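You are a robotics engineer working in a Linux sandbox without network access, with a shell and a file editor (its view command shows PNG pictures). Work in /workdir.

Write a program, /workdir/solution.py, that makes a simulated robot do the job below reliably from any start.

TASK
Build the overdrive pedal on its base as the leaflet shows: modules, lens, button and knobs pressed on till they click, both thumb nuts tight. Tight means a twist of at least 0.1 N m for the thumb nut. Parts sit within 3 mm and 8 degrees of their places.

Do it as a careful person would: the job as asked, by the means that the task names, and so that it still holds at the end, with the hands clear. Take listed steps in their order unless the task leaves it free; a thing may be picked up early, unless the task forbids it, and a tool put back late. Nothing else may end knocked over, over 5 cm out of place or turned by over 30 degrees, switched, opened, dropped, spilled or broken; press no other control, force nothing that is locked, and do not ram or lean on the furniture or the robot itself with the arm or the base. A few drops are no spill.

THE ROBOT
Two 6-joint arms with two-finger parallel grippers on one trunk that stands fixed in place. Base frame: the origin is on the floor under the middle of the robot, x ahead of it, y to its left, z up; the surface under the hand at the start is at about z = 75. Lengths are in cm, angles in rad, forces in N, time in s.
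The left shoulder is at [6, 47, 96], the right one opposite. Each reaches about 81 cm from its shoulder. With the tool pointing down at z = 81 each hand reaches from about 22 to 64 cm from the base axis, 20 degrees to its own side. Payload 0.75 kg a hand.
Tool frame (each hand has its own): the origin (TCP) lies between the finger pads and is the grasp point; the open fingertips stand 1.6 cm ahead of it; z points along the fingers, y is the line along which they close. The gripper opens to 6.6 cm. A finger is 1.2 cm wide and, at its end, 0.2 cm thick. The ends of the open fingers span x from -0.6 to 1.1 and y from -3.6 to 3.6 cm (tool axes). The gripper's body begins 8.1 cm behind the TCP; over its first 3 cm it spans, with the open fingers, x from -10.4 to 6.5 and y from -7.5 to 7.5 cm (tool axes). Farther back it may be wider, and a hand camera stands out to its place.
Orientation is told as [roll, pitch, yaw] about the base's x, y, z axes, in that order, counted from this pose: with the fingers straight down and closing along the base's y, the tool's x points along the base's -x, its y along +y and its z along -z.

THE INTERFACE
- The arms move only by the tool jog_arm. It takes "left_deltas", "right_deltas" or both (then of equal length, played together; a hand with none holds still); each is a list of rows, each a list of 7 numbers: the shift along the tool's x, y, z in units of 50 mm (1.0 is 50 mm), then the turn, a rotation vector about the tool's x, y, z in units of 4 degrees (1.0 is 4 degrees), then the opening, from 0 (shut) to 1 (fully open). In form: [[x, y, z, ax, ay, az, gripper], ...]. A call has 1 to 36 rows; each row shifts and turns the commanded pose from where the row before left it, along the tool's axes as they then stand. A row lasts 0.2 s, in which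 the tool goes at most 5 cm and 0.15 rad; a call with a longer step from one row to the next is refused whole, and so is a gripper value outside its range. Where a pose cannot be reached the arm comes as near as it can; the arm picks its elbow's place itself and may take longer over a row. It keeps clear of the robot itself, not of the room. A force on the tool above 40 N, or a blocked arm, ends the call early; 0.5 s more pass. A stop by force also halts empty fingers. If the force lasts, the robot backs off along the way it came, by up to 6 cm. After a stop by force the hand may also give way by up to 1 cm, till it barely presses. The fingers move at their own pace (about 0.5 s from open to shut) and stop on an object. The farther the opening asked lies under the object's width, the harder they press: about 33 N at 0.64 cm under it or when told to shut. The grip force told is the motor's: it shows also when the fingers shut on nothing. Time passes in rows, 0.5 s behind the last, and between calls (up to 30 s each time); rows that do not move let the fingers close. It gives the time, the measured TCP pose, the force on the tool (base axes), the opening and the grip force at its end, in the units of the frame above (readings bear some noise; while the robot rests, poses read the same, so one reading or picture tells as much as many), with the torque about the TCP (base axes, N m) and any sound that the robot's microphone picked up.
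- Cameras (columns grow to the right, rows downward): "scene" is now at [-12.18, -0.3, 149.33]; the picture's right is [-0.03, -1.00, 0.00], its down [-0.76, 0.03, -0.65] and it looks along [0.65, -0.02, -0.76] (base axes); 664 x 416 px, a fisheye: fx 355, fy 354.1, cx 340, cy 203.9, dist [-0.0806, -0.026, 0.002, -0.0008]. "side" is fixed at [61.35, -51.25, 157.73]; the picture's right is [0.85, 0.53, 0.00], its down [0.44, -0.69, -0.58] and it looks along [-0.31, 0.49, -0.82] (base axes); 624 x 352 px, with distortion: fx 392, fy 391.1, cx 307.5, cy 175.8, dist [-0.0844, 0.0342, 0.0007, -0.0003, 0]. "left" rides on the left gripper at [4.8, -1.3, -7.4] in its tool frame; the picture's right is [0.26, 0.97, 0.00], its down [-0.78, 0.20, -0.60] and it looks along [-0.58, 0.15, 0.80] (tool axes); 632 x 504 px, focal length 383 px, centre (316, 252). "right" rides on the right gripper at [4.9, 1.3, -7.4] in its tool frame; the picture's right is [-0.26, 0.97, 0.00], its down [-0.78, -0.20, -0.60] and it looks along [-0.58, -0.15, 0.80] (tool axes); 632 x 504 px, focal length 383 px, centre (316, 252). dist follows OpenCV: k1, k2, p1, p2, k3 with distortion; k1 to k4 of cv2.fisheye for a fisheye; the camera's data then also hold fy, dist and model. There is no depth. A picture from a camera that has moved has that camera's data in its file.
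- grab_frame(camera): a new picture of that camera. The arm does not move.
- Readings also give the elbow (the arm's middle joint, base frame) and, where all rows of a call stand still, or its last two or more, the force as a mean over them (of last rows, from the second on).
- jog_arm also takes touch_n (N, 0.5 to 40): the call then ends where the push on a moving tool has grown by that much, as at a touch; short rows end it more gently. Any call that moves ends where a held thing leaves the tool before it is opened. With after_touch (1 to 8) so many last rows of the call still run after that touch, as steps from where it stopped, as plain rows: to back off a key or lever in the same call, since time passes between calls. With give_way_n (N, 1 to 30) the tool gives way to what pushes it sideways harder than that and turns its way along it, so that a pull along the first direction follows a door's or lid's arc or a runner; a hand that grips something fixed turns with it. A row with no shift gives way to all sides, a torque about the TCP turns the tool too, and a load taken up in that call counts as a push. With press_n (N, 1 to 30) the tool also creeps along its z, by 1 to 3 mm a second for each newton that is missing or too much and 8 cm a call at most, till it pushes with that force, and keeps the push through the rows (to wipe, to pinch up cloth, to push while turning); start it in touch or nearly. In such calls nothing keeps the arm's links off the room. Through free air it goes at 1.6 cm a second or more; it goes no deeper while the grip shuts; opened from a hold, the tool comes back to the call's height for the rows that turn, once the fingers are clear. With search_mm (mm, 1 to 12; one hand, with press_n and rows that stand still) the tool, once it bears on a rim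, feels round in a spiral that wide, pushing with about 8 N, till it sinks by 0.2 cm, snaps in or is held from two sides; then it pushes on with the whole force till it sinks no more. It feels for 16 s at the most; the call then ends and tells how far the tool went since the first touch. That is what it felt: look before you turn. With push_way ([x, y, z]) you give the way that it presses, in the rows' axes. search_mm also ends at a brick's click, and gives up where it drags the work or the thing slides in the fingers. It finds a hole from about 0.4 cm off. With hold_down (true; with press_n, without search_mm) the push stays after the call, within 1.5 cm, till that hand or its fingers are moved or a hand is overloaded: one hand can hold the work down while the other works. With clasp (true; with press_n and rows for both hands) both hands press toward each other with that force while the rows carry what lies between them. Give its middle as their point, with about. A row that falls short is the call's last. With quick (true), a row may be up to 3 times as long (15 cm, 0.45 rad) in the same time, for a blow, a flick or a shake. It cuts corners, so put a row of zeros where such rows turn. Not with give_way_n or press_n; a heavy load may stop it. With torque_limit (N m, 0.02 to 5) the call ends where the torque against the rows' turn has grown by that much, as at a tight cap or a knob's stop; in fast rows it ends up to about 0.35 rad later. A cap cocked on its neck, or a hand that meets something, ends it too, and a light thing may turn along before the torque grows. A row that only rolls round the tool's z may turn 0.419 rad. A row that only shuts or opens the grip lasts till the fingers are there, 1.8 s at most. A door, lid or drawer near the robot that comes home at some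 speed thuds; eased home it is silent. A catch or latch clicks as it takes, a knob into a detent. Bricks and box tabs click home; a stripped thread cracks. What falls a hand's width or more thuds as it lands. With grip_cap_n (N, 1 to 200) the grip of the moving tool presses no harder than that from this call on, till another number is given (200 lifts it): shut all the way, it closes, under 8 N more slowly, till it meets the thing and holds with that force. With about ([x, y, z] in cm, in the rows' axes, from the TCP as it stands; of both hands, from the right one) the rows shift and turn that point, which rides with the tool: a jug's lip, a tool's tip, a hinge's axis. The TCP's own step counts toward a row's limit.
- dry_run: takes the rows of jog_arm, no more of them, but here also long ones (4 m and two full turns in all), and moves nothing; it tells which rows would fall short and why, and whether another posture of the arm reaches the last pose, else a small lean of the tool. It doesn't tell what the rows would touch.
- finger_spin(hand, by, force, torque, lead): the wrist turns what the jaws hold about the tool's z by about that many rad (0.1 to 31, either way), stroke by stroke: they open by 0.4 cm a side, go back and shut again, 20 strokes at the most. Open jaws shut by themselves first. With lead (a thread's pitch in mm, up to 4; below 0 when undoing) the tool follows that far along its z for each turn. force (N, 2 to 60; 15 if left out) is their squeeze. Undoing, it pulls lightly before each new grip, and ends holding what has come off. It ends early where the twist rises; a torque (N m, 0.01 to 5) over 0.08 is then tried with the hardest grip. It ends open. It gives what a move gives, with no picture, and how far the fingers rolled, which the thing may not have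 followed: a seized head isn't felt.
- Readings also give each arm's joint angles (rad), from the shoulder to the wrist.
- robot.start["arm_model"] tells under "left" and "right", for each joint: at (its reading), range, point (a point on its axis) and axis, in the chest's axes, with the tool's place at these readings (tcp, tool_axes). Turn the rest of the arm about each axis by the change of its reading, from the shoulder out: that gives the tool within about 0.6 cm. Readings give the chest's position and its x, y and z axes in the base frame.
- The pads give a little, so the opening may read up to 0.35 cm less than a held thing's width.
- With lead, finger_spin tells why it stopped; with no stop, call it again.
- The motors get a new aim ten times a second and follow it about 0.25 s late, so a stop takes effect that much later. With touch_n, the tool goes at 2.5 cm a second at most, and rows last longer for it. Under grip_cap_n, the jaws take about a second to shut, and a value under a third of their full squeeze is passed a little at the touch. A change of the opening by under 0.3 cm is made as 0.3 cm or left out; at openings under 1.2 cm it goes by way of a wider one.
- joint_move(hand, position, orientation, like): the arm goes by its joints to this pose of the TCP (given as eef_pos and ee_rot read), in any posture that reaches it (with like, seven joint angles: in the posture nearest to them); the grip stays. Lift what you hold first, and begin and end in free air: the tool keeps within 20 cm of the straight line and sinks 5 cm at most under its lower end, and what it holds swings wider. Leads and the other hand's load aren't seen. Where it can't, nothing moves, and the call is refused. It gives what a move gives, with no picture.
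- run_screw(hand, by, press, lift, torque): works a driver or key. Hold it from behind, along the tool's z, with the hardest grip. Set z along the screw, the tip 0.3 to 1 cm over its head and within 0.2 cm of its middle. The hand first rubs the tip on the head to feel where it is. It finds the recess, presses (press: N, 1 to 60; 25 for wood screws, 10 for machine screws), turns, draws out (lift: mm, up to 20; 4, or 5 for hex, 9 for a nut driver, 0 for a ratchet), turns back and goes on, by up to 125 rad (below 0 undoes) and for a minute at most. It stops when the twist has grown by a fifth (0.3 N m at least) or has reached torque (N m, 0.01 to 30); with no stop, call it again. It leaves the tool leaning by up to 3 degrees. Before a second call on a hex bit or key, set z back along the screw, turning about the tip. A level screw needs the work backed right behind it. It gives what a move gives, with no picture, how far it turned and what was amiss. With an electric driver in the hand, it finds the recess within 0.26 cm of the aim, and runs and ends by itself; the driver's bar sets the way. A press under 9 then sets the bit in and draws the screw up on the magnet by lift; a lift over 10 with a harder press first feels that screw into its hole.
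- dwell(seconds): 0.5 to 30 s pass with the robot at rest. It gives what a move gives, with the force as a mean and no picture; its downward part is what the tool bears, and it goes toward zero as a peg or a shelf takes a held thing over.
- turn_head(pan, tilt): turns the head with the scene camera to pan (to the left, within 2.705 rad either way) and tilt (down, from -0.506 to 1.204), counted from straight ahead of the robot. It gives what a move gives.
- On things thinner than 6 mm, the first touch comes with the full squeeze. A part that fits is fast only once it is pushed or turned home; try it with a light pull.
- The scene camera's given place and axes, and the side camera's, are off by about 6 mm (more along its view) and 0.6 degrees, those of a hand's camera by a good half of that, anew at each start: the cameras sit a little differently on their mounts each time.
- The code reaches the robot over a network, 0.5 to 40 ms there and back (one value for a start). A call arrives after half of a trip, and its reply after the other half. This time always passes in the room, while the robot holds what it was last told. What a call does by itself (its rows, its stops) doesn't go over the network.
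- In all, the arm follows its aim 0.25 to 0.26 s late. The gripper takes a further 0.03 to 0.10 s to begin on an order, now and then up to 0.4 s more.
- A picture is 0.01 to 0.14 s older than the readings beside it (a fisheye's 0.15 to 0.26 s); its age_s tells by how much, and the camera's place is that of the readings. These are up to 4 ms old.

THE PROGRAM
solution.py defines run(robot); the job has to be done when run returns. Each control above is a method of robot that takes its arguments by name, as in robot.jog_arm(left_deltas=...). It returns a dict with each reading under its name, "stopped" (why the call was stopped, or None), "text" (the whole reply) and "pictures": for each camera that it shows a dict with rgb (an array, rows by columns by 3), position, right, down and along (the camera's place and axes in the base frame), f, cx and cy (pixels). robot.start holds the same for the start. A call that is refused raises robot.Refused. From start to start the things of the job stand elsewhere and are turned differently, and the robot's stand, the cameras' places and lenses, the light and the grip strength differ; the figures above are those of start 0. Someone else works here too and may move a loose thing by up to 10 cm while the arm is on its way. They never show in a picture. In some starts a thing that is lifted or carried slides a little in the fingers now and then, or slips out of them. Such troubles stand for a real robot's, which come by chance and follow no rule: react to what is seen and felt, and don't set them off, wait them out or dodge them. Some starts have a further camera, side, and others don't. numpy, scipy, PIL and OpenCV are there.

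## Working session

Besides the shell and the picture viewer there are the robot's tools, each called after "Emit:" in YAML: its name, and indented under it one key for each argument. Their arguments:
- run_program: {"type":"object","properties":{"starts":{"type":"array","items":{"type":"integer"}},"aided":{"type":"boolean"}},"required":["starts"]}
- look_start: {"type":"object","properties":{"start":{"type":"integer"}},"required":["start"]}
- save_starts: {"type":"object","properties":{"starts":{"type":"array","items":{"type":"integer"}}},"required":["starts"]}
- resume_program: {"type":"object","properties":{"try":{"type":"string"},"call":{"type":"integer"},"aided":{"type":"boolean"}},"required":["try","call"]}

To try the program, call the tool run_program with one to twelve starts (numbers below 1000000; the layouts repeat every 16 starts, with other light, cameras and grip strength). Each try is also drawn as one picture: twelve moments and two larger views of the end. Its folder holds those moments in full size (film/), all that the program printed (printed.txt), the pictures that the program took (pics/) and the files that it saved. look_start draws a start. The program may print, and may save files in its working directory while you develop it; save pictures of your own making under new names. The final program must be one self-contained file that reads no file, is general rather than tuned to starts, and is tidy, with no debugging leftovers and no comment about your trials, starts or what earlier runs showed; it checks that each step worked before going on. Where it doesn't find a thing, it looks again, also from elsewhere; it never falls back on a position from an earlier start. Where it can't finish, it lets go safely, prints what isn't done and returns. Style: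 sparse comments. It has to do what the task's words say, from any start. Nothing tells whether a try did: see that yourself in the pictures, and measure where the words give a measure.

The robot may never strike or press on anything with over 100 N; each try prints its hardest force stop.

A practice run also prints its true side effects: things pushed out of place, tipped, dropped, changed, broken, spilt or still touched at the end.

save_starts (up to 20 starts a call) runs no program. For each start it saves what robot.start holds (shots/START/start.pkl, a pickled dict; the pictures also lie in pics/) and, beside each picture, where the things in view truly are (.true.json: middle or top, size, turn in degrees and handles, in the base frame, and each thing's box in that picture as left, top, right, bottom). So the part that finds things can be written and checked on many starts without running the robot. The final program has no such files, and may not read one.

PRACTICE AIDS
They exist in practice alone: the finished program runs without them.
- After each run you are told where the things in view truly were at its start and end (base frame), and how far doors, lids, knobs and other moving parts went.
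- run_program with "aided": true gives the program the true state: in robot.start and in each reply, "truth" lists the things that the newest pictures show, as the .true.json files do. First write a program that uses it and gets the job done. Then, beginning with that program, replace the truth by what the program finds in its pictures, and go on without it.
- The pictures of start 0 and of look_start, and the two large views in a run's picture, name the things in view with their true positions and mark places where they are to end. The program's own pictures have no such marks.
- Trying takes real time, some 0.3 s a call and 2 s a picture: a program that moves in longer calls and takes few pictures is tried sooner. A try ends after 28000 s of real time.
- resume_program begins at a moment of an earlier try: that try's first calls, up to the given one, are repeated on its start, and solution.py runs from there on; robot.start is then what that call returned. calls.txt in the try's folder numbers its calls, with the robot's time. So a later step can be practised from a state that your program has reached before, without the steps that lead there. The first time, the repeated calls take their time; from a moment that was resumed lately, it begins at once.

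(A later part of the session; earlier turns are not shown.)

```bash
cd /workdir; W=260 dev/L
```

```text
/workdir/runs/021_start0
[14 c12 p4] mount left [ 0.3 -0.01 0.14 -0. -0. -0. ] [0.88 0.86 0.9 0.9 0.89 0.92] [-0.09 -0.19]
[54 c43 p17] mount right [ 0.26 0.02 0.67 -0. -0. 0. ] [0.73 0.81 0.85 0.88 0.91 0.91] [-0.08 -0.18]
[127 c99 p45] mat -9.75 12.35 -45.95 45.75
[171 c99 p45] CHECKPOINT 0 call 99
[171 c99 p45] move long spacer left final 0.01 (33.8,16.8) yaw -45 pitch -0 st 41.1 -> (42.4,14.2) yaw -45 pitch 0 st 49.0 w 1.2 open 2.4 hold [0.36 0. 0.97]
[188 c101 p46] sight long spacer 1.06 [ 0.47 0.09 0.08 0.14 -0.21 -0. ] 0.05
[190 c103 p47] sight long spacer 1.06 [-0.21 -0.06 0.09 -0.09 -0.17 -0. ] 0.05
[191 c105 p47] at grip [-0.13 -0.17 0.08 -0.26 -0.21 0.03]
[192 c106 p47] gripped 1.09 1.2 32.7 [-0.03 0.04 0.08 -0.22 -0.16 0.04]
[194 c108 p48] gauge long spacer 0.78 48.31 [ 0.83 0.01 -0.44 -0. -0.43 -0. ] width 1.09
[198 c110 p49] locate [0.77 0.9 ] [ 49. 160.] moved [ 0.19 -0.08 1.08] hold [ 0.09 -0.03 -0.18 -0.04 -0.22 -0. ]
[198 c110 p49] near [-1.23 1.57 9.07 0.27 -0.04 0.21] ('T', [42.6, 14.6, 83.4], 104.0, 1)
[200 c112 p50] locate [0.77 0.89] [ 49. 156.] moved [-0.25 -0.06 -0.16] hold [ 0. -0.01 0. -0. -0.02 -0. ]
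[200 c112 p50] near [0.1 0.26 5.5 0.3 0.03 0.09] ('T', [42.8, 14.5, 83.0], 104.0, 1)
[204 c116 p51] locate [0.76 0.87] [ 49. 153.] moved [-0.17 0.15 -0.45] hold [ 0.01 -0.01 -0. 0. 0.03 0. ]
[204 c116 p51] above [ 0.34 0.21 0.26 0.07 -0.05 -0.07] ('T', [42.8, 14.5, 82.6], 104.0, 1) [ -1.27 -5.48 -11.53 -3.68 4.33 -0.02] [4.9 8.89 4.79 2.54 2.17 2.77]
[209 c118 p52] locate [0.77 0.91] [ 49. 155.] moved [-0.09 0.04 0.21] hold [-0.02 0.04 -0.02 0.01 -0.02 0. ]
[209 c118 p52] PECK [0. 0.] [ 1.85 -0.29 0.98 -0.07 -0.39 -0.13] ('T', [42.9, 14.4, 82.5], 104.0, 0) [-0.6 0.8 10.2]
[215 c122 p53] locate [0.77 0.9 ] [ 49. 144.] moved [-0.31 0.34 -0.15] hold [ 0.01 -0. -0.01 -0. -0.01 -0. ]
[215 c122 p53] above [-0.37 1.45 -0.45 0.33 0.13 -0.11] ('T', [42.7, 14.6, 82.6], 104.0, 1) [ -1.58 -7.18 -11.11 -4.67 2.52 0.3 ] [4.78 9.53 4.94 1.97 2.96 2.89]
[219 c125 p54] locate [0.76 0.89] [ 49. 152.] moved [ 0.28 -0.68 0.43] hold [ 0. 0. -0.01 0. 0.01 0. ]
[219 c125 p54] above [-0.35 0.09 0.5 0.09 0.14 0.24] ('T', [42.7, 14.5, 82.7], 104.0, 1) [-1.69 -7.27 -8.07 -4.1 2.88 -0.23] [4.74 9.56 4.38 2.19 1.53 2.69]
[222 c127 p55] locate [0.78 0.9 ] [ 49. 140.] moved [ 0.29 -0.02 0.4 ] hold [-0. 0. 0. 0.01 0. 0. ]
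[222 c127 p55] PECK [0. 0.] [-0.46 0.74 -3.3 0.36 0.36 0.26] ('T', [42.7, 14.5, 82.1], 104.0, 1) [-0.8 -0.3 0.9]
[223 c128 p55] lower [-0.63 0.8 40.48 -0.07 0.03 -0.18] [ 0.4 -0.3 0.5]
[227 c129 p55] lower [ 0.45 -0.72 35.8 -0.24 -0.18 -0.09] [-1.3 2. 0.4]
[230 c130 p55] lower [ 0.48 0.35 29.56 -0.12 -0.27 -0.15] [-0.1 0.5 0.8]
[233 c131 p55] lower [ 0.77 -0.52 25.27 -0.16 -0.09 -0.1 ] [-1.1 2.6 1.4]
[237 c132 p55] lower [ 0.48 -0.28 18.05 -0.04 0.01 -0.09] [ 0.4 -0.1 0.9]
[241 c133 p55] lower [ 0.47 -0.25 12.47 -0.05 -0.09 -0.11] [-0.5 -0.6 0.9]
[244 c134 p55] lower [-0.41 0.49 5.46 -0.03 -0.01 -0.08] [-0.6 0.5 0.8]
[248 c135 p55] lower [ 0.21 -0.27 2. -0.24 -0.09 -0.04] [-0.8 1.6 1.2]
[251 c136 p55] lower [ 0.18 -0.24 1.87 -0.21 -0.1 -0.06] [-1.3 0.5 0.8]
[252 c137 p56] locate [0.74 0.77] [ 38. 142.] moved [-0.44 -0.1 -0.54] hold [ 0.01 0.02 0. 0.01 -0.09 0. ]
[252 c137 p56] down [-0.26 -0.33 1.33 -0.37 -0.07 -0.01] ('T', [42.7, 14.4, 77.4], 104.0, 1) [-1.3 0.5 0.8]
[256 c140 p57] DONE long spacer ('T', [42.7, 14.4, 77.3], 104.0, 0)
[256 c140 p57] CHECKPOINT 1 call 140
[256 c140 p57] move long spacer left final 1.23 (40.1,36.5) yaw -1 pitch 15 st 30.8 -> (42.1,-4.6) yaw -60 pitch 15 st 57.8 w 1.2 open 2.4 hold [0.36 0. 1. ]
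[259 c142 p58] sight long spacer 1.02 [ 0.99 -0.88 0.17 -0.1 -0.08 -0. ] 0.15
[260 c144 p59] sight long spacer 1.01 [ 0.5 0.33 0.08 -0.17 -0.03 -0. ] 0.15
[266 c151 p59] at grip [ 0.5 0.36 -0.25 0.15 -0.21 -0. ]
[267 c152 p59] gripped 1.12 1.2 33.5 [ 0.52 0.49 -0.34 0.18 -0.21 -0.02]
[269 c154 p60] gauge long spacer 0.78 50.1 [-0.15 0.13 -0.56 0.1 -0.28 -0.03] width 1.12
[275 c156 p61] locate [0.78 0.85] [ 49. 184.] moved [0.29 0.41 1.5 ] hold [-0.08 -0.04 0.14 -0.11 0.33 0.03]
[275 c156 p61] near [ 0.47 1.5 12. 0.53 -0.65 0.57] ('T', [42.8, -4.4, 83.7], 66.0, 0)
[277 c158 p62] locate [0.77 0.88] [ 49. 167.] moved [-0.58 -0.51 0.3 ] hold [-0.01 -0. 0.01 -0.01 0.04 0. ]
[277 c158 p62] near [ 1.51 3.17 3.34 0.56 -0.51 0.53] ('T', [42.9, -4.2, 82.9], 66.0, 0)
[282 c162 p63] locate [0.78 0.87] [ 48. 167.] moved [-0.12 0.25 0.35] hold [ 0.02 0.02 -0.01 -0.04 0.1 0.01]
[282 c162 p63] above [ 1.1 0.95 -1.6 0.33 -0.27 0.01] ('T', [42.8, -4.5, 82.5], 66.0, 0) [ -2.49 -4.2 -11.35 -4.53 5.78 4.84] [ 4.36 10.39 4. 4. 2.02 6.4 ]
[294 c167 p64] locate [0.75 0.88] [ 48. 174.] moved [ 0.35 0.29 -0.07] hold [ 0. 0.02 -0.01 -0.03 0.02 0.01]
[294 c167 p64] above [-0.57 0.82 -1.01 0.28 0.05 0.08] ('T', [42.7, -4.5, 82.6], 66.0, 1) [ -1.5 -6.48 -13.05 -2.41 5.55 0.69] [ 4.26 11.25 4.37 4. 1.93 5.56]
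[300 c172 p65] locate [0.79 0.86] [ 48. 179.] moved [ 0.21 -0.08 0.2 ] hold [-0.03 -0.02 0.02 -0.01 -0. 0. ]
[300 c172 p65] above [ 2.59 -1.4 4.53 -0.35 -0.53 0.28] ('T', [43.0, -4.7, 83.2], 66.0, 1) [-1.76 -6.48 -9.95 -0.67 3.6 -1.89] [ 4.35 11.25 4. 2.75 2.67 4.65]
[305 c176 p66] locate [0.79 0.88] [ 47. 169.] moved [-0.01 -0.58 0.31] hold [-0.04 -0. 0.07 -0. -0.04 0. ]
[305 c176 p66] above [-0.62 0.65 -5.13 0.1 0.19 0.1 ] ('T', [42.6, -4.5, 82.2], 66.0, 1) [-1.33 -9.65 -9.43 -0.01 7.23 -0.98] [ 4.51 11.52 4.19 2.99 1.3 4.07]
[309 c178 p67] locate [0.79 0.74] [ 47. 171.] moved [-0.03 -0.29 -0.22] hold [-0.01 0.01 0.03 -0. 0.01 0. ]
[309 c178 p67] PECK [0. 0.] [-0.88 0.93 -4.03 0.33 0.24 -0.09] ('T', [42.6, -4.4, 82.2], 66.0, 1) [-2. 3.1 -0.8]
[313 c179 p67] lower [-1.28 0.77 40.42 0.13 0.26 -0.24] [-1.4 1.3 1.7]
[317 c180 p67] lower [-0.71 0.98 32.12 0.2 0.06 0.22] [ 0.5 -1.4 1.5]
[320 c181 p67] lower [-0.51 0.66 25.5 0.16 0.1 0.02] [ 0. -0.1 1.2]
[322 c182 p67] lower [-0.64 1.03 18.87 0.17 0.09 0.09] [ 0.5 -0.1 0.9]
[327 c183 p67] lower [ 0.22 -1.06 13.48 -0.05 0.1 -0.05] [-0.9 1.1 0.6]
[330 c184 p67] lower [-0.41 0.28 5.02 0.29 0.31 -0.04] [0.3 0.2 0.8]
[333 c185 p67] lower [-0.57 0.31 0.34 0.09 0.1 0.08] [ 1.1 -1.4 6.3]
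[333 c186 p68] locate [0.75 0.68] [ 37. 188.] moved [ 0.45 0.17 -0.53] hold [ 0.03 0.03 0.06 -0. -0.09 0. ]
[333 c186 p68] down [-0.12 0.48 -0.19 0. 0.07 0.02] ('T', [42.6, -4.4, 77.4], 66.0, 1) [ 1.1 -1.4 6.3]
[337 c189 p69] DONE long spacer ('T', [42.6, -4.4, 77.3], 66.0, 0)
[337 c189 p69] CHECKPOINT 2 call 189
[337 c189 p69] move battery right final 1.67 (34.2,-25.0) yaw 94 pitch 23 st 32.2 -> (42.1,5.0) yaw 90 pitch 23 st 57.2 w 2.6 open 3.8 hold [ 0.58 -0. 1.36]
[340 c191 p70] sight battery 0.94 [ 1.57 0.8 0.04 -0.51 -0.17 0.14] 0.05
[342 c193 p71] sight battery 0.92 [-0.13 0.36 -0. -0.25 -0.23 -0.06] 0.05
[348 c199 p71] at grip [ 0.1 0.24 0.13 0.19 0.05 -0.02]
[349 c200 p71] gripped 2.5 2.6 32.4 [ 0.2 0.73 0.06 0.43 -0.08 -0.02]
[353 c202 p72] gauge battery 0.7 255.23 [ 0.28 -0.43 -0.53 0.41 0.59 0.12] width 2.5
[356 c203 p72] < jog_arm {} None right hand out of reach, approached as far as the arm can: row 11 (row 11: the arm would meet the other arm; short by 1.0 cm and 0.0 rad)
[356 c203 p72] Traceback (most recent call last):
 File "solution.py", line 1777, in run
 try: f(robot)
 ~^^^^^^^
 File "solution.py", line 1796, in run
 b.mount(STEPS[i], b.fetch(STEPS[i]))
 ~~~~~~~^^^^^^^^^^^^^^^^^^^^^^^^^^^^^
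 File "solution.py", line 1698, in mount
 self.travel(arm, shift(0, 0, entry + 1.2) @ target @ inv(arm.hold))
 ~~~~~~~~~~~^^^^^^^^^^^^^^^^^^^^^^^^^^^^^^^^^^^^^^^^^^^^^^^^^^^^^^^^
 File "solution.py", line 1015, in travel
 raise Trouble(f"the {arm.name} arm was stopped on its way")
<run_path>.Trouble: the right arm was stopped on its way
```

```bash
cd /workdir; ls; wc -l dev/src/*.py dev/*.py
```

```text
__pycache__
dev
pics
runs
shots
solution.py
start0
t1.py
Finger inner faces recede ~4.5 deg toward the root: a held part >=1.2 wide is still visible through the slit from the own camera. Idle hand can act as "watcher" (board, cover).
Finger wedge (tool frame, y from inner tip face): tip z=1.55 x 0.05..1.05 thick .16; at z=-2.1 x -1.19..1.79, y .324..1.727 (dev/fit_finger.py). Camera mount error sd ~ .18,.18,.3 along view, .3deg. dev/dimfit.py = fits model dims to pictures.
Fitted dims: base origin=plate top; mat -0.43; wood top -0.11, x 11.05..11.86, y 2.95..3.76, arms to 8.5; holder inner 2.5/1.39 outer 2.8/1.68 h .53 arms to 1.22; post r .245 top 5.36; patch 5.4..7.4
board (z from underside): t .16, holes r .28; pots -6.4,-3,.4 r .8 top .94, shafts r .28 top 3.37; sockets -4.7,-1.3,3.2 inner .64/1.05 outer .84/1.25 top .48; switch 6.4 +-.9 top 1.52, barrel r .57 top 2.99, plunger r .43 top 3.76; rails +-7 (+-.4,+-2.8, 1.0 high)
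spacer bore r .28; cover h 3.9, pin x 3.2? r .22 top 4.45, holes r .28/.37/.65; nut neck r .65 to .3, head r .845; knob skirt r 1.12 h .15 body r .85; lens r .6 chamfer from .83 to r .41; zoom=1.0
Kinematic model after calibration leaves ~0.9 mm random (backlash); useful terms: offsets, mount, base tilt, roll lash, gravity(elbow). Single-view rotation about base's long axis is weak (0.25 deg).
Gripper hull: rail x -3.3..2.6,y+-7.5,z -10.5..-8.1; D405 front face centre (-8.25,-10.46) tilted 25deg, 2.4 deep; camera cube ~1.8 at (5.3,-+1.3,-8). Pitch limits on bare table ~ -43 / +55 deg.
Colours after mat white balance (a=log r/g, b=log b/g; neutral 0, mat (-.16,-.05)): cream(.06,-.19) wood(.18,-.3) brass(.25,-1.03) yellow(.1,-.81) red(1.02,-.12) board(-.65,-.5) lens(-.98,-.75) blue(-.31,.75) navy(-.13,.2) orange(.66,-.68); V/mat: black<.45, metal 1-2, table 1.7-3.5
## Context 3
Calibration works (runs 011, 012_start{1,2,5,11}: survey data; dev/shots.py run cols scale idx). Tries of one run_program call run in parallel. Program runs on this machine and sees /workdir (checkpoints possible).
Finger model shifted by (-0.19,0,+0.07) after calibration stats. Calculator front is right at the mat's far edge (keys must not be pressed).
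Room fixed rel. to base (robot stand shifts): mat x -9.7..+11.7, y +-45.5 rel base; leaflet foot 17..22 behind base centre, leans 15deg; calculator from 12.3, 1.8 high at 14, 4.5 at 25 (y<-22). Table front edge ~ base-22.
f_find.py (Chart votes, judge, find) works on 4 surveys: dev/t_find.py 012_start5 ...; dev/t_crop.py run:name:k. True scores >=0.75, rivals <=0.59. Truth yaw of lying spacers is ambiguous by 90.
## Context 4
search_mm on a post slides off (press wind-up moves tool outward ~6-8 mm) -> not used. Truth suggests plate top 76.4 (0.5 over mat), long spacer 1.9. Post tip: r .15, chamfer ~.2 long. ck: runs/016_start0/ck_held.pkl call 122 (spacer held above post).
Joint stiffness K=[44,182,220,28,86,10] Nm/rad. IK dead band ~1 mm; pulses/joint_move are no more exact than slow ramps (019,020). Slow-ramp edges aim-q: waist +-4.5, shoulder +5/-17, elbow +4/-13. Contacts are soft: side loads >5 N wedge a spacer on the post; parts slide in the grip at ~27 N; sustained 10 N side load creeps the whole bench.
   229 dev/src/a_geom.py
   147 dev/src/b_parts.py
   290 dev/src/c_vision.py
   236 dev/src/d_arm.py
   278 dev/src/e_bench.py
   182 dev/src/f_find.py
   138 dev/src/g_plan.py
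   102 dev/src/h_work.py
   110 dev/src/i_build.py
    12 dev/an1.py
     8 dev/an2.py
    15 dev/an3.py
   101 dev/ba.py
    30 dev/base0.py
    32 dev/base1.py
    75 dev/devhead.py
    34 dev/dimfit.py
    33 dev/fit_base.py
    50 dev/fit_big.py
    34 dev/fit_finger.py
    43 dev/fit_small.py
    35 dev/kfit.py
    25 dev/kfit2.py
    50 dev/kfit3.py
    27 dev/kin.py
    63 dev/lib.py
    14 dev/mont.py
    24 dev/ortho.py
     9 dev/shots.py
     8 dev/show.py
    13 dev/t_crop.py
    15 dev/t_find.py
    20 dev/t_plan.py
     7 dev/t_scene.py
    36 dev/t_sweep.py
    13 dev/v.py
    16 dev/vote.py
     9 dev/x1.py
    17 dev/x2.py
    26 dev/x3.py
    14 dev/x_survey.py
  2620 total
```

```bash
cd /workdir; cat dev/src/a_geom.py dev/src/b_parts.py
```

```text
"""Builds the overdrive pedal. Lengths are in cm, angles in rad; poses are 4x4 matrices in the robot's base frame."""
import itertools

import cv2
import numpy as np
from scipy.spatial import ConvexHull

DEG = np.pi / 180
X, Y, Z = np.eye(3)
inv = np.linalg.inv
norm = np.linalg.norm
PAINTS = ["metal", "black", "white", "cream", "chrome", "wood", "brass", "yellow", "orange", "red", "green", "blue", "navy"]


# ---------------------------------------------------------------- geometry

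def unit(v):
    return v / (norm(v, axis=-1, keepdims=True) + 1e-12)


def wrap(angle, period=2 * np.pi):
    return (angle + period / 2) % period - period / 2


def shift(*p):
    T = np.eye(4)
    T[:3, 3] = p
    return T


def turn(v):
    T = np.eye(4)
    T[:3, :3] = cv2.Rodrigues(np.asarray(v, float))[0]
    return T


def twist(x):
    T = turn(x[3:])
    T[:3, 3] = x[:3]
    return T


def untwist(T):
    v = np.array([T[2, 1] - T[1, 2], T[0, 2] - T[2, 0], T[1, 0] - T[0, 1]]) / 2
    sin, cos = norm(v), (T[0, 0] + T[1, 1] + T[2, 2] - 1) / 2
    if sin < 1e-4 and cos < 0:
        return np.r_[T[:3, 3], cv2.Rodrigues(T[:3, :3].copy())[0].ravel()]
    return np.r_[T[:3, 3], v * (np.arctan2(sin, cos) / sin if sin > 1e-9 else 1)]


def nudge(T, x):
    """Shifts a pose and turns it about its own origin, both along the outer axes."""
    out = turn(x[3:]) @ T
    out[:3, 3] = T[:3, 3] + x[:3]
    return out


def gap(A, B):
    """The nudge that takes A to B."""
    return np.r_[B[:3, 3] - A[:3, 3], untwist(B @ inv(A))[3:]]


def apply(T, points):
    return points @ T[:3, :3].T + T[:3, 3]


def axes_pose(position, axes):
    u, _, v = np.linalg.svd(np.array(axes, float).T)
    T = shift(*position)
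    T[:3, :3] = u @ v
    return T


def lean(T):
    return np.arccos(np.clip(T[2, 2], -1, 1))


def heading(T):
    return np.arctan2(T[1, 0], T[0, 0])


def slope(function, x, step=1e-5):
    y = function(x)
    return y, np.stack([(function(x + step * e) - y) / step for e in np.eye(len(x))], -1)


class Shape:
    """A union of convex solids, with points along the edges that a camera can see."""

    def __init__(self, paint, step=0.12):
        self.step, self.paint = step, PAINTS.index(paint)
        self.corners, self.faces, self.paints, self.tubes, self.rows = [], [], [], [], []
        self.packed = None

    def painted(self, paint):
        self.paint = PAINTS.index(paint)
        return self

    def _solid(self, corners):
        hull = ConvexHull(corners)
        _, first = np.unique(hull.equations.round(4) + 0.0, axis=0, return_index=True)
        self.corners.append(corners)
        self.faces.append(hull.equations[first])
        self.paints.append(self.paint)
        return hull

    def _edge(self, points, along, n1, n2, bevel, weight):
        row = np.zeros((len(points), 15))
        row[:, :3], row[:, 3:6], row[:, 6:9], row[:, 9:12] = points, along, n1, n2
        row[:, 12:] = bevel, weight, self.paint
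        self.rows.append(row)

    def _spaced(self, length):
        n = int(length / self.step + 0.637)
        return (np.arange(n)[:, None] + 0.5) / max(n, 1)

    def block(self, corners, bevel=0.0, weight=1.0):
        corners = np.array(corners, float)
        hull = self._solid(corners)
        for i, near in enumerate(hull.neighbors):
            for j in near[near > i]:
                n1, n2 = hull.equations[i, :3], hull.equations[j, :3]
                if n1 @ n2 < 0.995:
                    a, b = corners[np.intersect1d(hull.simplices[i], hull.simplices[j])]
                    self._edge(a + self._spaced(norm(b - a)) * (b - a), unit(b - a), n1, n2, bevel, weight)
        return self

    def box(self, xs, ys, zs, bevel=0.0, weight=1.0):
        return self.block(list(itertools.product(xs, ys, zs)), bevel, weight)

    def _circle(self, radius):
        a = np.arange(max(12, int(2 * np.pi * radius / min(self.step, 0.15) / 4 + 0.637) * 4))
        a = (a + 0.5) * 2 * np.pi / len(a)
        return np.c_[np.cos(a), np.sin(a), 0 * a], np.c_[-np.sin(a), np.cos(a), 0 * a]

    def lathe(self, x, y, profile, bevel=0.0, weight=1.0):
        """A convex solid of revolution; the profile lists (radius, z) from the bottom up."""
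        a = np.arange(12) * np.pi / 6
        self._solid(np.array([[x + r * np.cos(b), y + r * np.sin(b), z] for r, z in profile for b in a]))
        normals = [(0, -1)] + [unit(np.array([z1 - z0, r0 - r1]))
                               for (r0, z0), (r1, z1) in zip(profile, profile[1:])] + [(0, 1)]
        for (r, z), below, above in zip(profile, normals, normals[1:]):
            out, along = self._circle(r)
            self._edge(out * r + (x, y, z), along, out * below[0] + Z * below[1], out * above[0] + Z * above[1],
                       bevel, weight)
        for (r0, z0), (r1, z1) in zip(profile, profile[1:]):
            self.tubes.append((x, y, r0, z0, r1, z1, weight, self.paint))
        return self

    def hole(self, x, y, z, radius, up=1):
        out, along = self._circle(radius)
        self._edge(out * radius + (x, y, z), along, Z * up, Z * up, 0, 1)
        return self

    def print(self, z, outline, weight=1.0):
        points = np.array([(x, y, z) for x, y in outline])
            self._edge(a + self._spaced(norm(b - a)) * (b - a), unit(b - a), Z, Z, 0, weight)
        return self

    def pack(self):
        if self.packed is None:
            self.packed = np.vstack(self.rows)
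            self.points = np.vstack([self.packed[:, :3]] + [
                [(x, y, z0)] + self._spaced(z1 - z0) * (0, 0, z1 - z0) + r * min(r0, r1)
                for x, y, r0, z0, r1, z1, _, _ in self.tubes for r in (X, Y, -X, -Y)])
            self.low = np.array([c.min(0) for c in self.corners])
            self.high = np.array([c.max(0) for c in self.corners])
            self.middle = (self.low.min(0) + self.high.max(0)) / 2
            self.radius = max(norm(c - self.middle, axis=1).max() for c in self.corners)
        return self

    def outline(self, eye):
        """Edge points, their directions, outward directions (zero for creases), weights and paints, as seen from eye."""
        E = self.pack().packed
        P, along, n1, n2, bevel = E[:, :3], E[:, 3:6], E[:, 6:9], E[:, 9:12], E[:, 12:13]
        ray = unit(eye - P)
        f1, f2 = (n1 * ray).sum(1), (n2 * ray).sum(1)
        rim = (f1 > 0.08) != (f2 > 0.08)
        middle = unit(n1 + n2)
        across = unit(np.cross(along, ray))
        across *= np.sign((across * middle).sum(1))[:, None]
        out = np.where(rim[:, None], across, middle)
        P = P + bevel * (out - (n1 + n2) / (1 + (n1 * n2).sum(1))[:, None])
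        sharp = np.where((n1 * n2).sum(1) > 0.999, 1, np.where(bevel[:, 0] > 0.015, 0.15, 0.4))
        weight = E[:, 13] * (np.maximum(f1, f2) > 0.08) * np.where(rim, 1, sharp)
        parts = [(P, along, out * rim[:, None], weight, E[:, 14])]
        for x, y, r0, z0, r1, z1, w, paint in self.tubes:
            t = self._spaced(z1 - z0)
            away = eye - (x, y, z0)
            cos = (r0 + (r1 - r0) / (z1 - z0) * away[2]) / (np.hypot(*away[:2]) + 1e-9)
            for side in (-1, 1):
                a = np.arctan2(away[1], away[0]) + side * np.arccos(np.clip(cos, -1, 1))
                radial = np.array([np.cos(a), np.sin(a), 0])
                line = radial * (r1 - r0) + Z * (z1 - z0)
                parts.append((radial * r0 + (x, y, z0) + t * line, 0 * t + unit(line), 0 * t + radial,
                              0 * t[:, 0] + w * (abs(cos) < 0.97), 0 * t[:, 0] + paint))
        return [np.concatenate(p) for p in zip(*parts)]

    def hides(self, eye, points, grow=0.0, spare=0.1):
        """Which points lie behind this shape, as seen from eye."""
        self.pack()
        hidden = np.zeros(len(points), bool)
        length = norm(points - eye, axis=1)
        ray = (points - eye) / length[:, None]
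        for faces, low, high in zip(self.faces, self.low, self.high):
            centre = (low + high) / 2 - eye
            near = np.flatnonzero(centre @ centre - (ray @ centre) ** 2 < (norm(high - low) / 2 + grow) ** 2)
            if len(near):
                rate = ray[near] @ faces[:, :3].T + 1e-12
                t = (grow - faces[:, 3] - faces[:, :3] @ eye) / rate
                enter = np.where(rate < 0, t, 0).max(1)
                leave = np.where(rate > 0, t, np.inf).min(1)
                hidden[near] |= np.maximum(enter, 0) + 0.02 < np.minimum(leave, length[near] - spare)
        return hidden

    def distance(self, points, limit=2.0):
        """A lower bound of the least distance from the points to this shape; below zero inside."""
        self.pack()
        points = points[((points > self.low.min(0) - limit) & (points < self.high.max(0) + limit)).all(1)]
        for faces, low, high in zip(self.faces, self.low, self.high):
            if not len(points):
                break
            outside = norm(np.maximum(np.maximum(low - points, points - high), 0), axis=1)
            near = outside < max(limit, 1e-6)
            if near.any():
                d = (points[near] @ faces[:, :3].T + faces[:, 3]).max(1)
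                limit = min(limit, np.where(d > 0, np.maximum(d, outside[near]), d).min())
        return limit


# ---------------------------------------------------------------- the kit, as the leaflet shows it
# The pedal's frame: origin on the middle of the base plate's top, x toward the foot switch.

MAT = -0.5
TABLE = MAT - 0.9
POSTS, POST_TOP = (-9.5, 9.5), 5.2
POTS = (-6.4, -3.0, 0.4)
SOCKETS = {"red": -4.7, "yellow": -1.3, "blue": 3.2}
SWITCH, LAMP = 6.4, 3.2
TIP, PAD = 1.62, 0.36        # the fingertip's end and the finger's middle line, in the tool's frame


def both(a, b):
    return [(a, b), (-b, -a)]


def base_shape():
    s = Shape("metal", 0.25).box((-10.99, 10.99), (-2.88, 2.88), (MAT - 0.03, -0.02), 0.1, 0.4)
    for x in POSTS:
        s.lathe(x, 0, [(0.25, 0), (0.25, POST_TOP - 0.14), (0.15, POST_TOP)], weight=1.5)
    s.painted("blue").box((5.4, 7.4), (-1, 1), (0, 0.01), weight=1.5).painted("wood")
    for end, arm in zip(both(11.06, 11.855), both(8.5, 11.06)):
        s.box(end, (-3.755, 3.755), (MAT, -0.115), 0.03)
        for ys in both(2.96, 3.755):
            s.box(arm, ys, (MAT, -0.115), 0.03)
    s.painted("black")
    for end, arm in zip(both(2.5, 2.8), both(1.21, 2.5)):
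        s.box(end, (-1.68, 1.68), (0, 0.54), 0.06)
        for ys in both(1.38, 1.68):
            s.box(arm, ys, (0, 0.54), 0.06)
    return s


def board_shape():
    s = Shape("green", 0.2).box((-10.3, 10.3), (-2.28, 2.28), (0, 0.16), 0.02)
    for x in POSTS:
        s.hole(x, 0, 0.16, 0.28).hole(x, 0, 0, 0.28, -1)
    s.painted("metal")
    for x in POTS:
        s.lathe(x, 0, [(0.8, 0.16), (0.8, 0.94)], 0.04, 0.6).lathe(x, 0, [(0.28, 0.94), (0.28, 3.29), (0.21, 3.37)])
    s.lathe(SWITCH, 0, [(0.57, 1.52), (0.57, 2.99)], 0.05).lathe(SWITCH, 0, [(0.43, 2.99), (0.43, 3.68), (0.36, 3.76)])
    s.painted("blue").box((SWITCH - 0.9, SWITCH + 0.9), (-0.9, 0.9), (0.16, 1.52), 0.04)
    for paint, x in SOCKETS.items():
        s.painted(paint)
        for xs, ys in zip(both(0.64, 0.84), both(1.05, 1.25)):
            s.box(np.add(xs, x), (-1.25, 1.25), (0.16, 0.48), 0.02).box((x - 0.64, x + 0.64), ys, (0.16, 0.48), 0.02)
    return s


def cover_shape():
    s = Shape("orange", 0.2).box((-11, 11), (-2.9, 2.9), (0, 3.9), 0.02)
    for x, r in [(x, 0.29) for x in POSTS] + [(x, 0.37) for x in POTS] + [(SWITCH, 0.65)]:
        s.hole(x, 0, 3.9, r)
    return s.painted("white").lathe(LAMP, 0, [(0.22, 3.9), (0.22, 4.45)], 0.03)


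def spacer_shape(paint, h):
    return Shape(paint).lathe(0, 0, [(0.605, -h / 2), (0.605, h / 2)], 0.03).hole(0, 0, h / 2, 0.28).hole(0, 0, -h / 2, 0.28, -1)


def battery_shape():
    s = Shape("navy").box((-2.4, 2.1), (-1.3, 1.3), (-0.85, 0.85), 0.12).painted("metal")
    s.print(0.85, [(-0.14, 0.58), (0.12, 0.58), (0.4, -0.28), (0.69, 0.58), (0.95, 0.58), (0.53, -0.6), (0.27, -0.6), (-0.14, 0.58)], 2)
    s.print(0.85, [(-1.45, -0.42), (-1.07, -0.62), (-0.75, -0.45), (-0.63, 0), (-0.73, 0.45), (-1.08, 0.61), (-1.42, 0.48),
                   (-1.52, 0.2), (-1.42, -0.1)], 2)
    return s.box((2.1, 2.4), (0.3, 0.95), (-0.32, 0.32), 0.2, 0.3).box((2.1, 2.4), (-0.95, -0.3), (-0.32, 0.32), 0.2, 0.3)


def finger_shape(side):
    """The tapering end of a finger; its origin is on the tool's z, moved out by half the opening."""
    s = Shape("black", 0.15).block([(x, side * y, z) for xs, ys, z in
                                    [((-0.14, 0.86), (0, 0.16), 1.62), ((-1.38, 1.6), (0.324, 1.727), -2.03)]
                                    for x in xs for y in ys])
    s.rows = [row for row in s.rows if len(row) and row[:, 2].max() > -1.9]
    return s


def palm_shape(side):
    cube = np.array(list(itertools.product((-1, 1), repeat=3)))
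    s = Shape("black", 0.7).box((-3.4, 2.8), (-7.5, 7.5), (-10.7, -8.1)).box((-3.6, 3.2), (-3.2, 3.2), (-21, -10.7))
    s.block(apply(shift(-8.75, 0, -11.5) @ turn(Y * 25 * DEG), cube * (2.2, 2.3, 1.3)))
    s.box((-7, -3.4), (-2, 2), (-14, -11))
    return s.block(apply(shift(5.3, -1.3 * side, -8.05) @ turn(-Y * 36 * DEG), cube * (1.0, 1.15, 0.95)))


BASE = base_shape()
RAILS = Shape("wood").box((-7.4, -6.6), (-2.8, 2.8), (-1, 0), 0.03).box((6.6, 7.4), (-2.8, 2.8), (-1, 0), 0.03)
FINGERS = {side: finger_shape(side) for side in (1, -1)}
KNUCKLES = {side: Shape("black", 0.5).block([(x, side * y, z) for xs, ys, z in [
    ((-1.38, 1.6), (0.32, 1.73), -2.03), ((-2.3, 2.86), (0.55, 3.0), -4.53), ((-2.9, 3.1), (0.62, 3.0), -5.93),
    ((-3.2, 2.1), (0.8, 3.0), -8.1)] for x in xs for y in ys]) for side in (1, -1)}
PALMS = {side: palm_shape(side) for side in (1, -1)}
PEG = Shape("wood").lathe(0, 0, [(0.25, -0.3), (0.25, 0.3)], 0.03)
SHAPES = {
    "board": board_shape(),
    "cover": cover_shape(),
    "battery": battery_shape(),
    "long spacer": spacer_shape("black", 1.9),
    "short spacer": spacer_shape("white", 1.58),
    "nut": Shape("brass").lathe(0, 0, [(0.62, -0.625), (0.62, -0.3)], weight=0.5)
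    .lathe(0, 0, [(0.835, -0.3), (0.835, 0.6)], 0.03).hole(0, 0, 0.6, 0.26).hole(0, 0, -0.625, 0.26, -1),
    "lens": Shape("green").lathe(0, 0, [(0.6, -0.54), (0.6, 0.29), (0.41, 0.54)]).hole(0, 0, -0.54, 0.24, -1),
    "button": Shape("chrome").lathe(0, 0, [(1.15, -0.6), (1.15, 0.4), (1.0, 0.6)]).hole(0, 0, -0.6, 0.45, -1),
    "knob": Shape("cream").lathe(0, 0, [(1.11, -0.87), (1.11, -0.71)], 0.05)
    .lathe(0, 0, [(0.84, -0.71), (0.84, 0.7), (0.73, 0.85)]).hole(0, 0, -0.87, 0.3, -1),
    **{paint + " module": Shape(paint).box((-0.6, 0.6), (-1, 1), (-0.7, 0.7), 0.08) for paint in SOCKETS},
}


class Kind:
    """A sort of part: the turns that leave it the same, the ways it can lie, and where the fingers may take it."""

    def __init__(self, name, count, grips, rim=0.22, spins=1, flips=False):
        self.name, self.count, self.shape, self.round = name, count, SHAPES[name].pack(), spins > 2
        self.grips, self.rim, self.flips = grips, rim, flips
        self.paint, self.size = PAINTS[self.shape.paints[0]], self.shape.high.max(0) - self.shape.low.min(0)
        self.big, self.foot = self.size[0] > 10, self.shape.low[:, 2].min()
        self.same = [turn(Z * 2 * np.pi * i / spins) @ turn(X * np.pi * flip) for flip in range(1 + flips) for i in range(spins)]
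        self.rests = []
        for R in [np.eye(4)] + [turn(v * np.pi / 2) for v in (Y, X, 2 * X, -X, -Y) if not self.big]:
            if all(norm(R[2, :3] - (other @ S)[2, :3]) > 0.1 for other, _ in self.rests for S in self.same):
                period = 2 * np.pi / sum((R @ S @ inv(R))[2, 2] > 0.99 for S in self.same)
                self.rests.append((shift(0, 0, -apply(R, np.vstack(self.shape.corners))[:, 2].min()) @ R, period))


def grips(width, z=0.0, x=0.0, ways=1, frame=np.eye(4), cost=0.0):
    """Frames whose origin the fingers aim at and whose y they close along, with the part's width there."""
    return [(shift(x, 0, z) @ frame @ turn(Z * 2 * np.pi * i / ways), width, cost) for i in range(ways)]


ACROSS, ON_END = turn(Z * np.pi / 2), turn(X * np.pi / 2)
KINDS = {kind.name: kind for kind in [
    Kind("cover", 1, sum((grips(5.8, 2.6, x, 2, cost=abs(x) / 2) for x in (0, -2, 2)), [])),
    Kind("board", 1, grips(0.56, 2.0, POTS[2], 24), rim=1.15),
    Kind("battery", 1, grips(2.6, 0.2, -0.15, 2) + grips(1.7, 0, -0.15, 2, ON_END, 2), rim=0.5),
    Kind("knob", 3, grips(1.68, 0.1), rim=0.4, spins=24),
    Kind("button", 1, grips(2.3), spins=24),
    Kind("nut", 2, grips(1.67, 0.15), rim=0.3, spins=24),
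    Kind("lens", 1, grips(1.2), spins=24),
    *(Kind(paint + " module", 1, grips(2.0) + grips(1.2, frame=ACROSS, cost=1) + grips(1.4, frame=ON_END, cost=1), 0.5, 2, True)
      for paint in SOCKETS),
    Kind("long spacer", 2, grips(1.2), spins=24, flips=True),
    Kind("short spacer", 2, grips(1.2), spins=24, flips=True)]}
for shape in (BASE, RAILS, PEG, *FINGERS.values(), *KNUCKLES.values(), *PALMS.values()):
    shape.pack()
```

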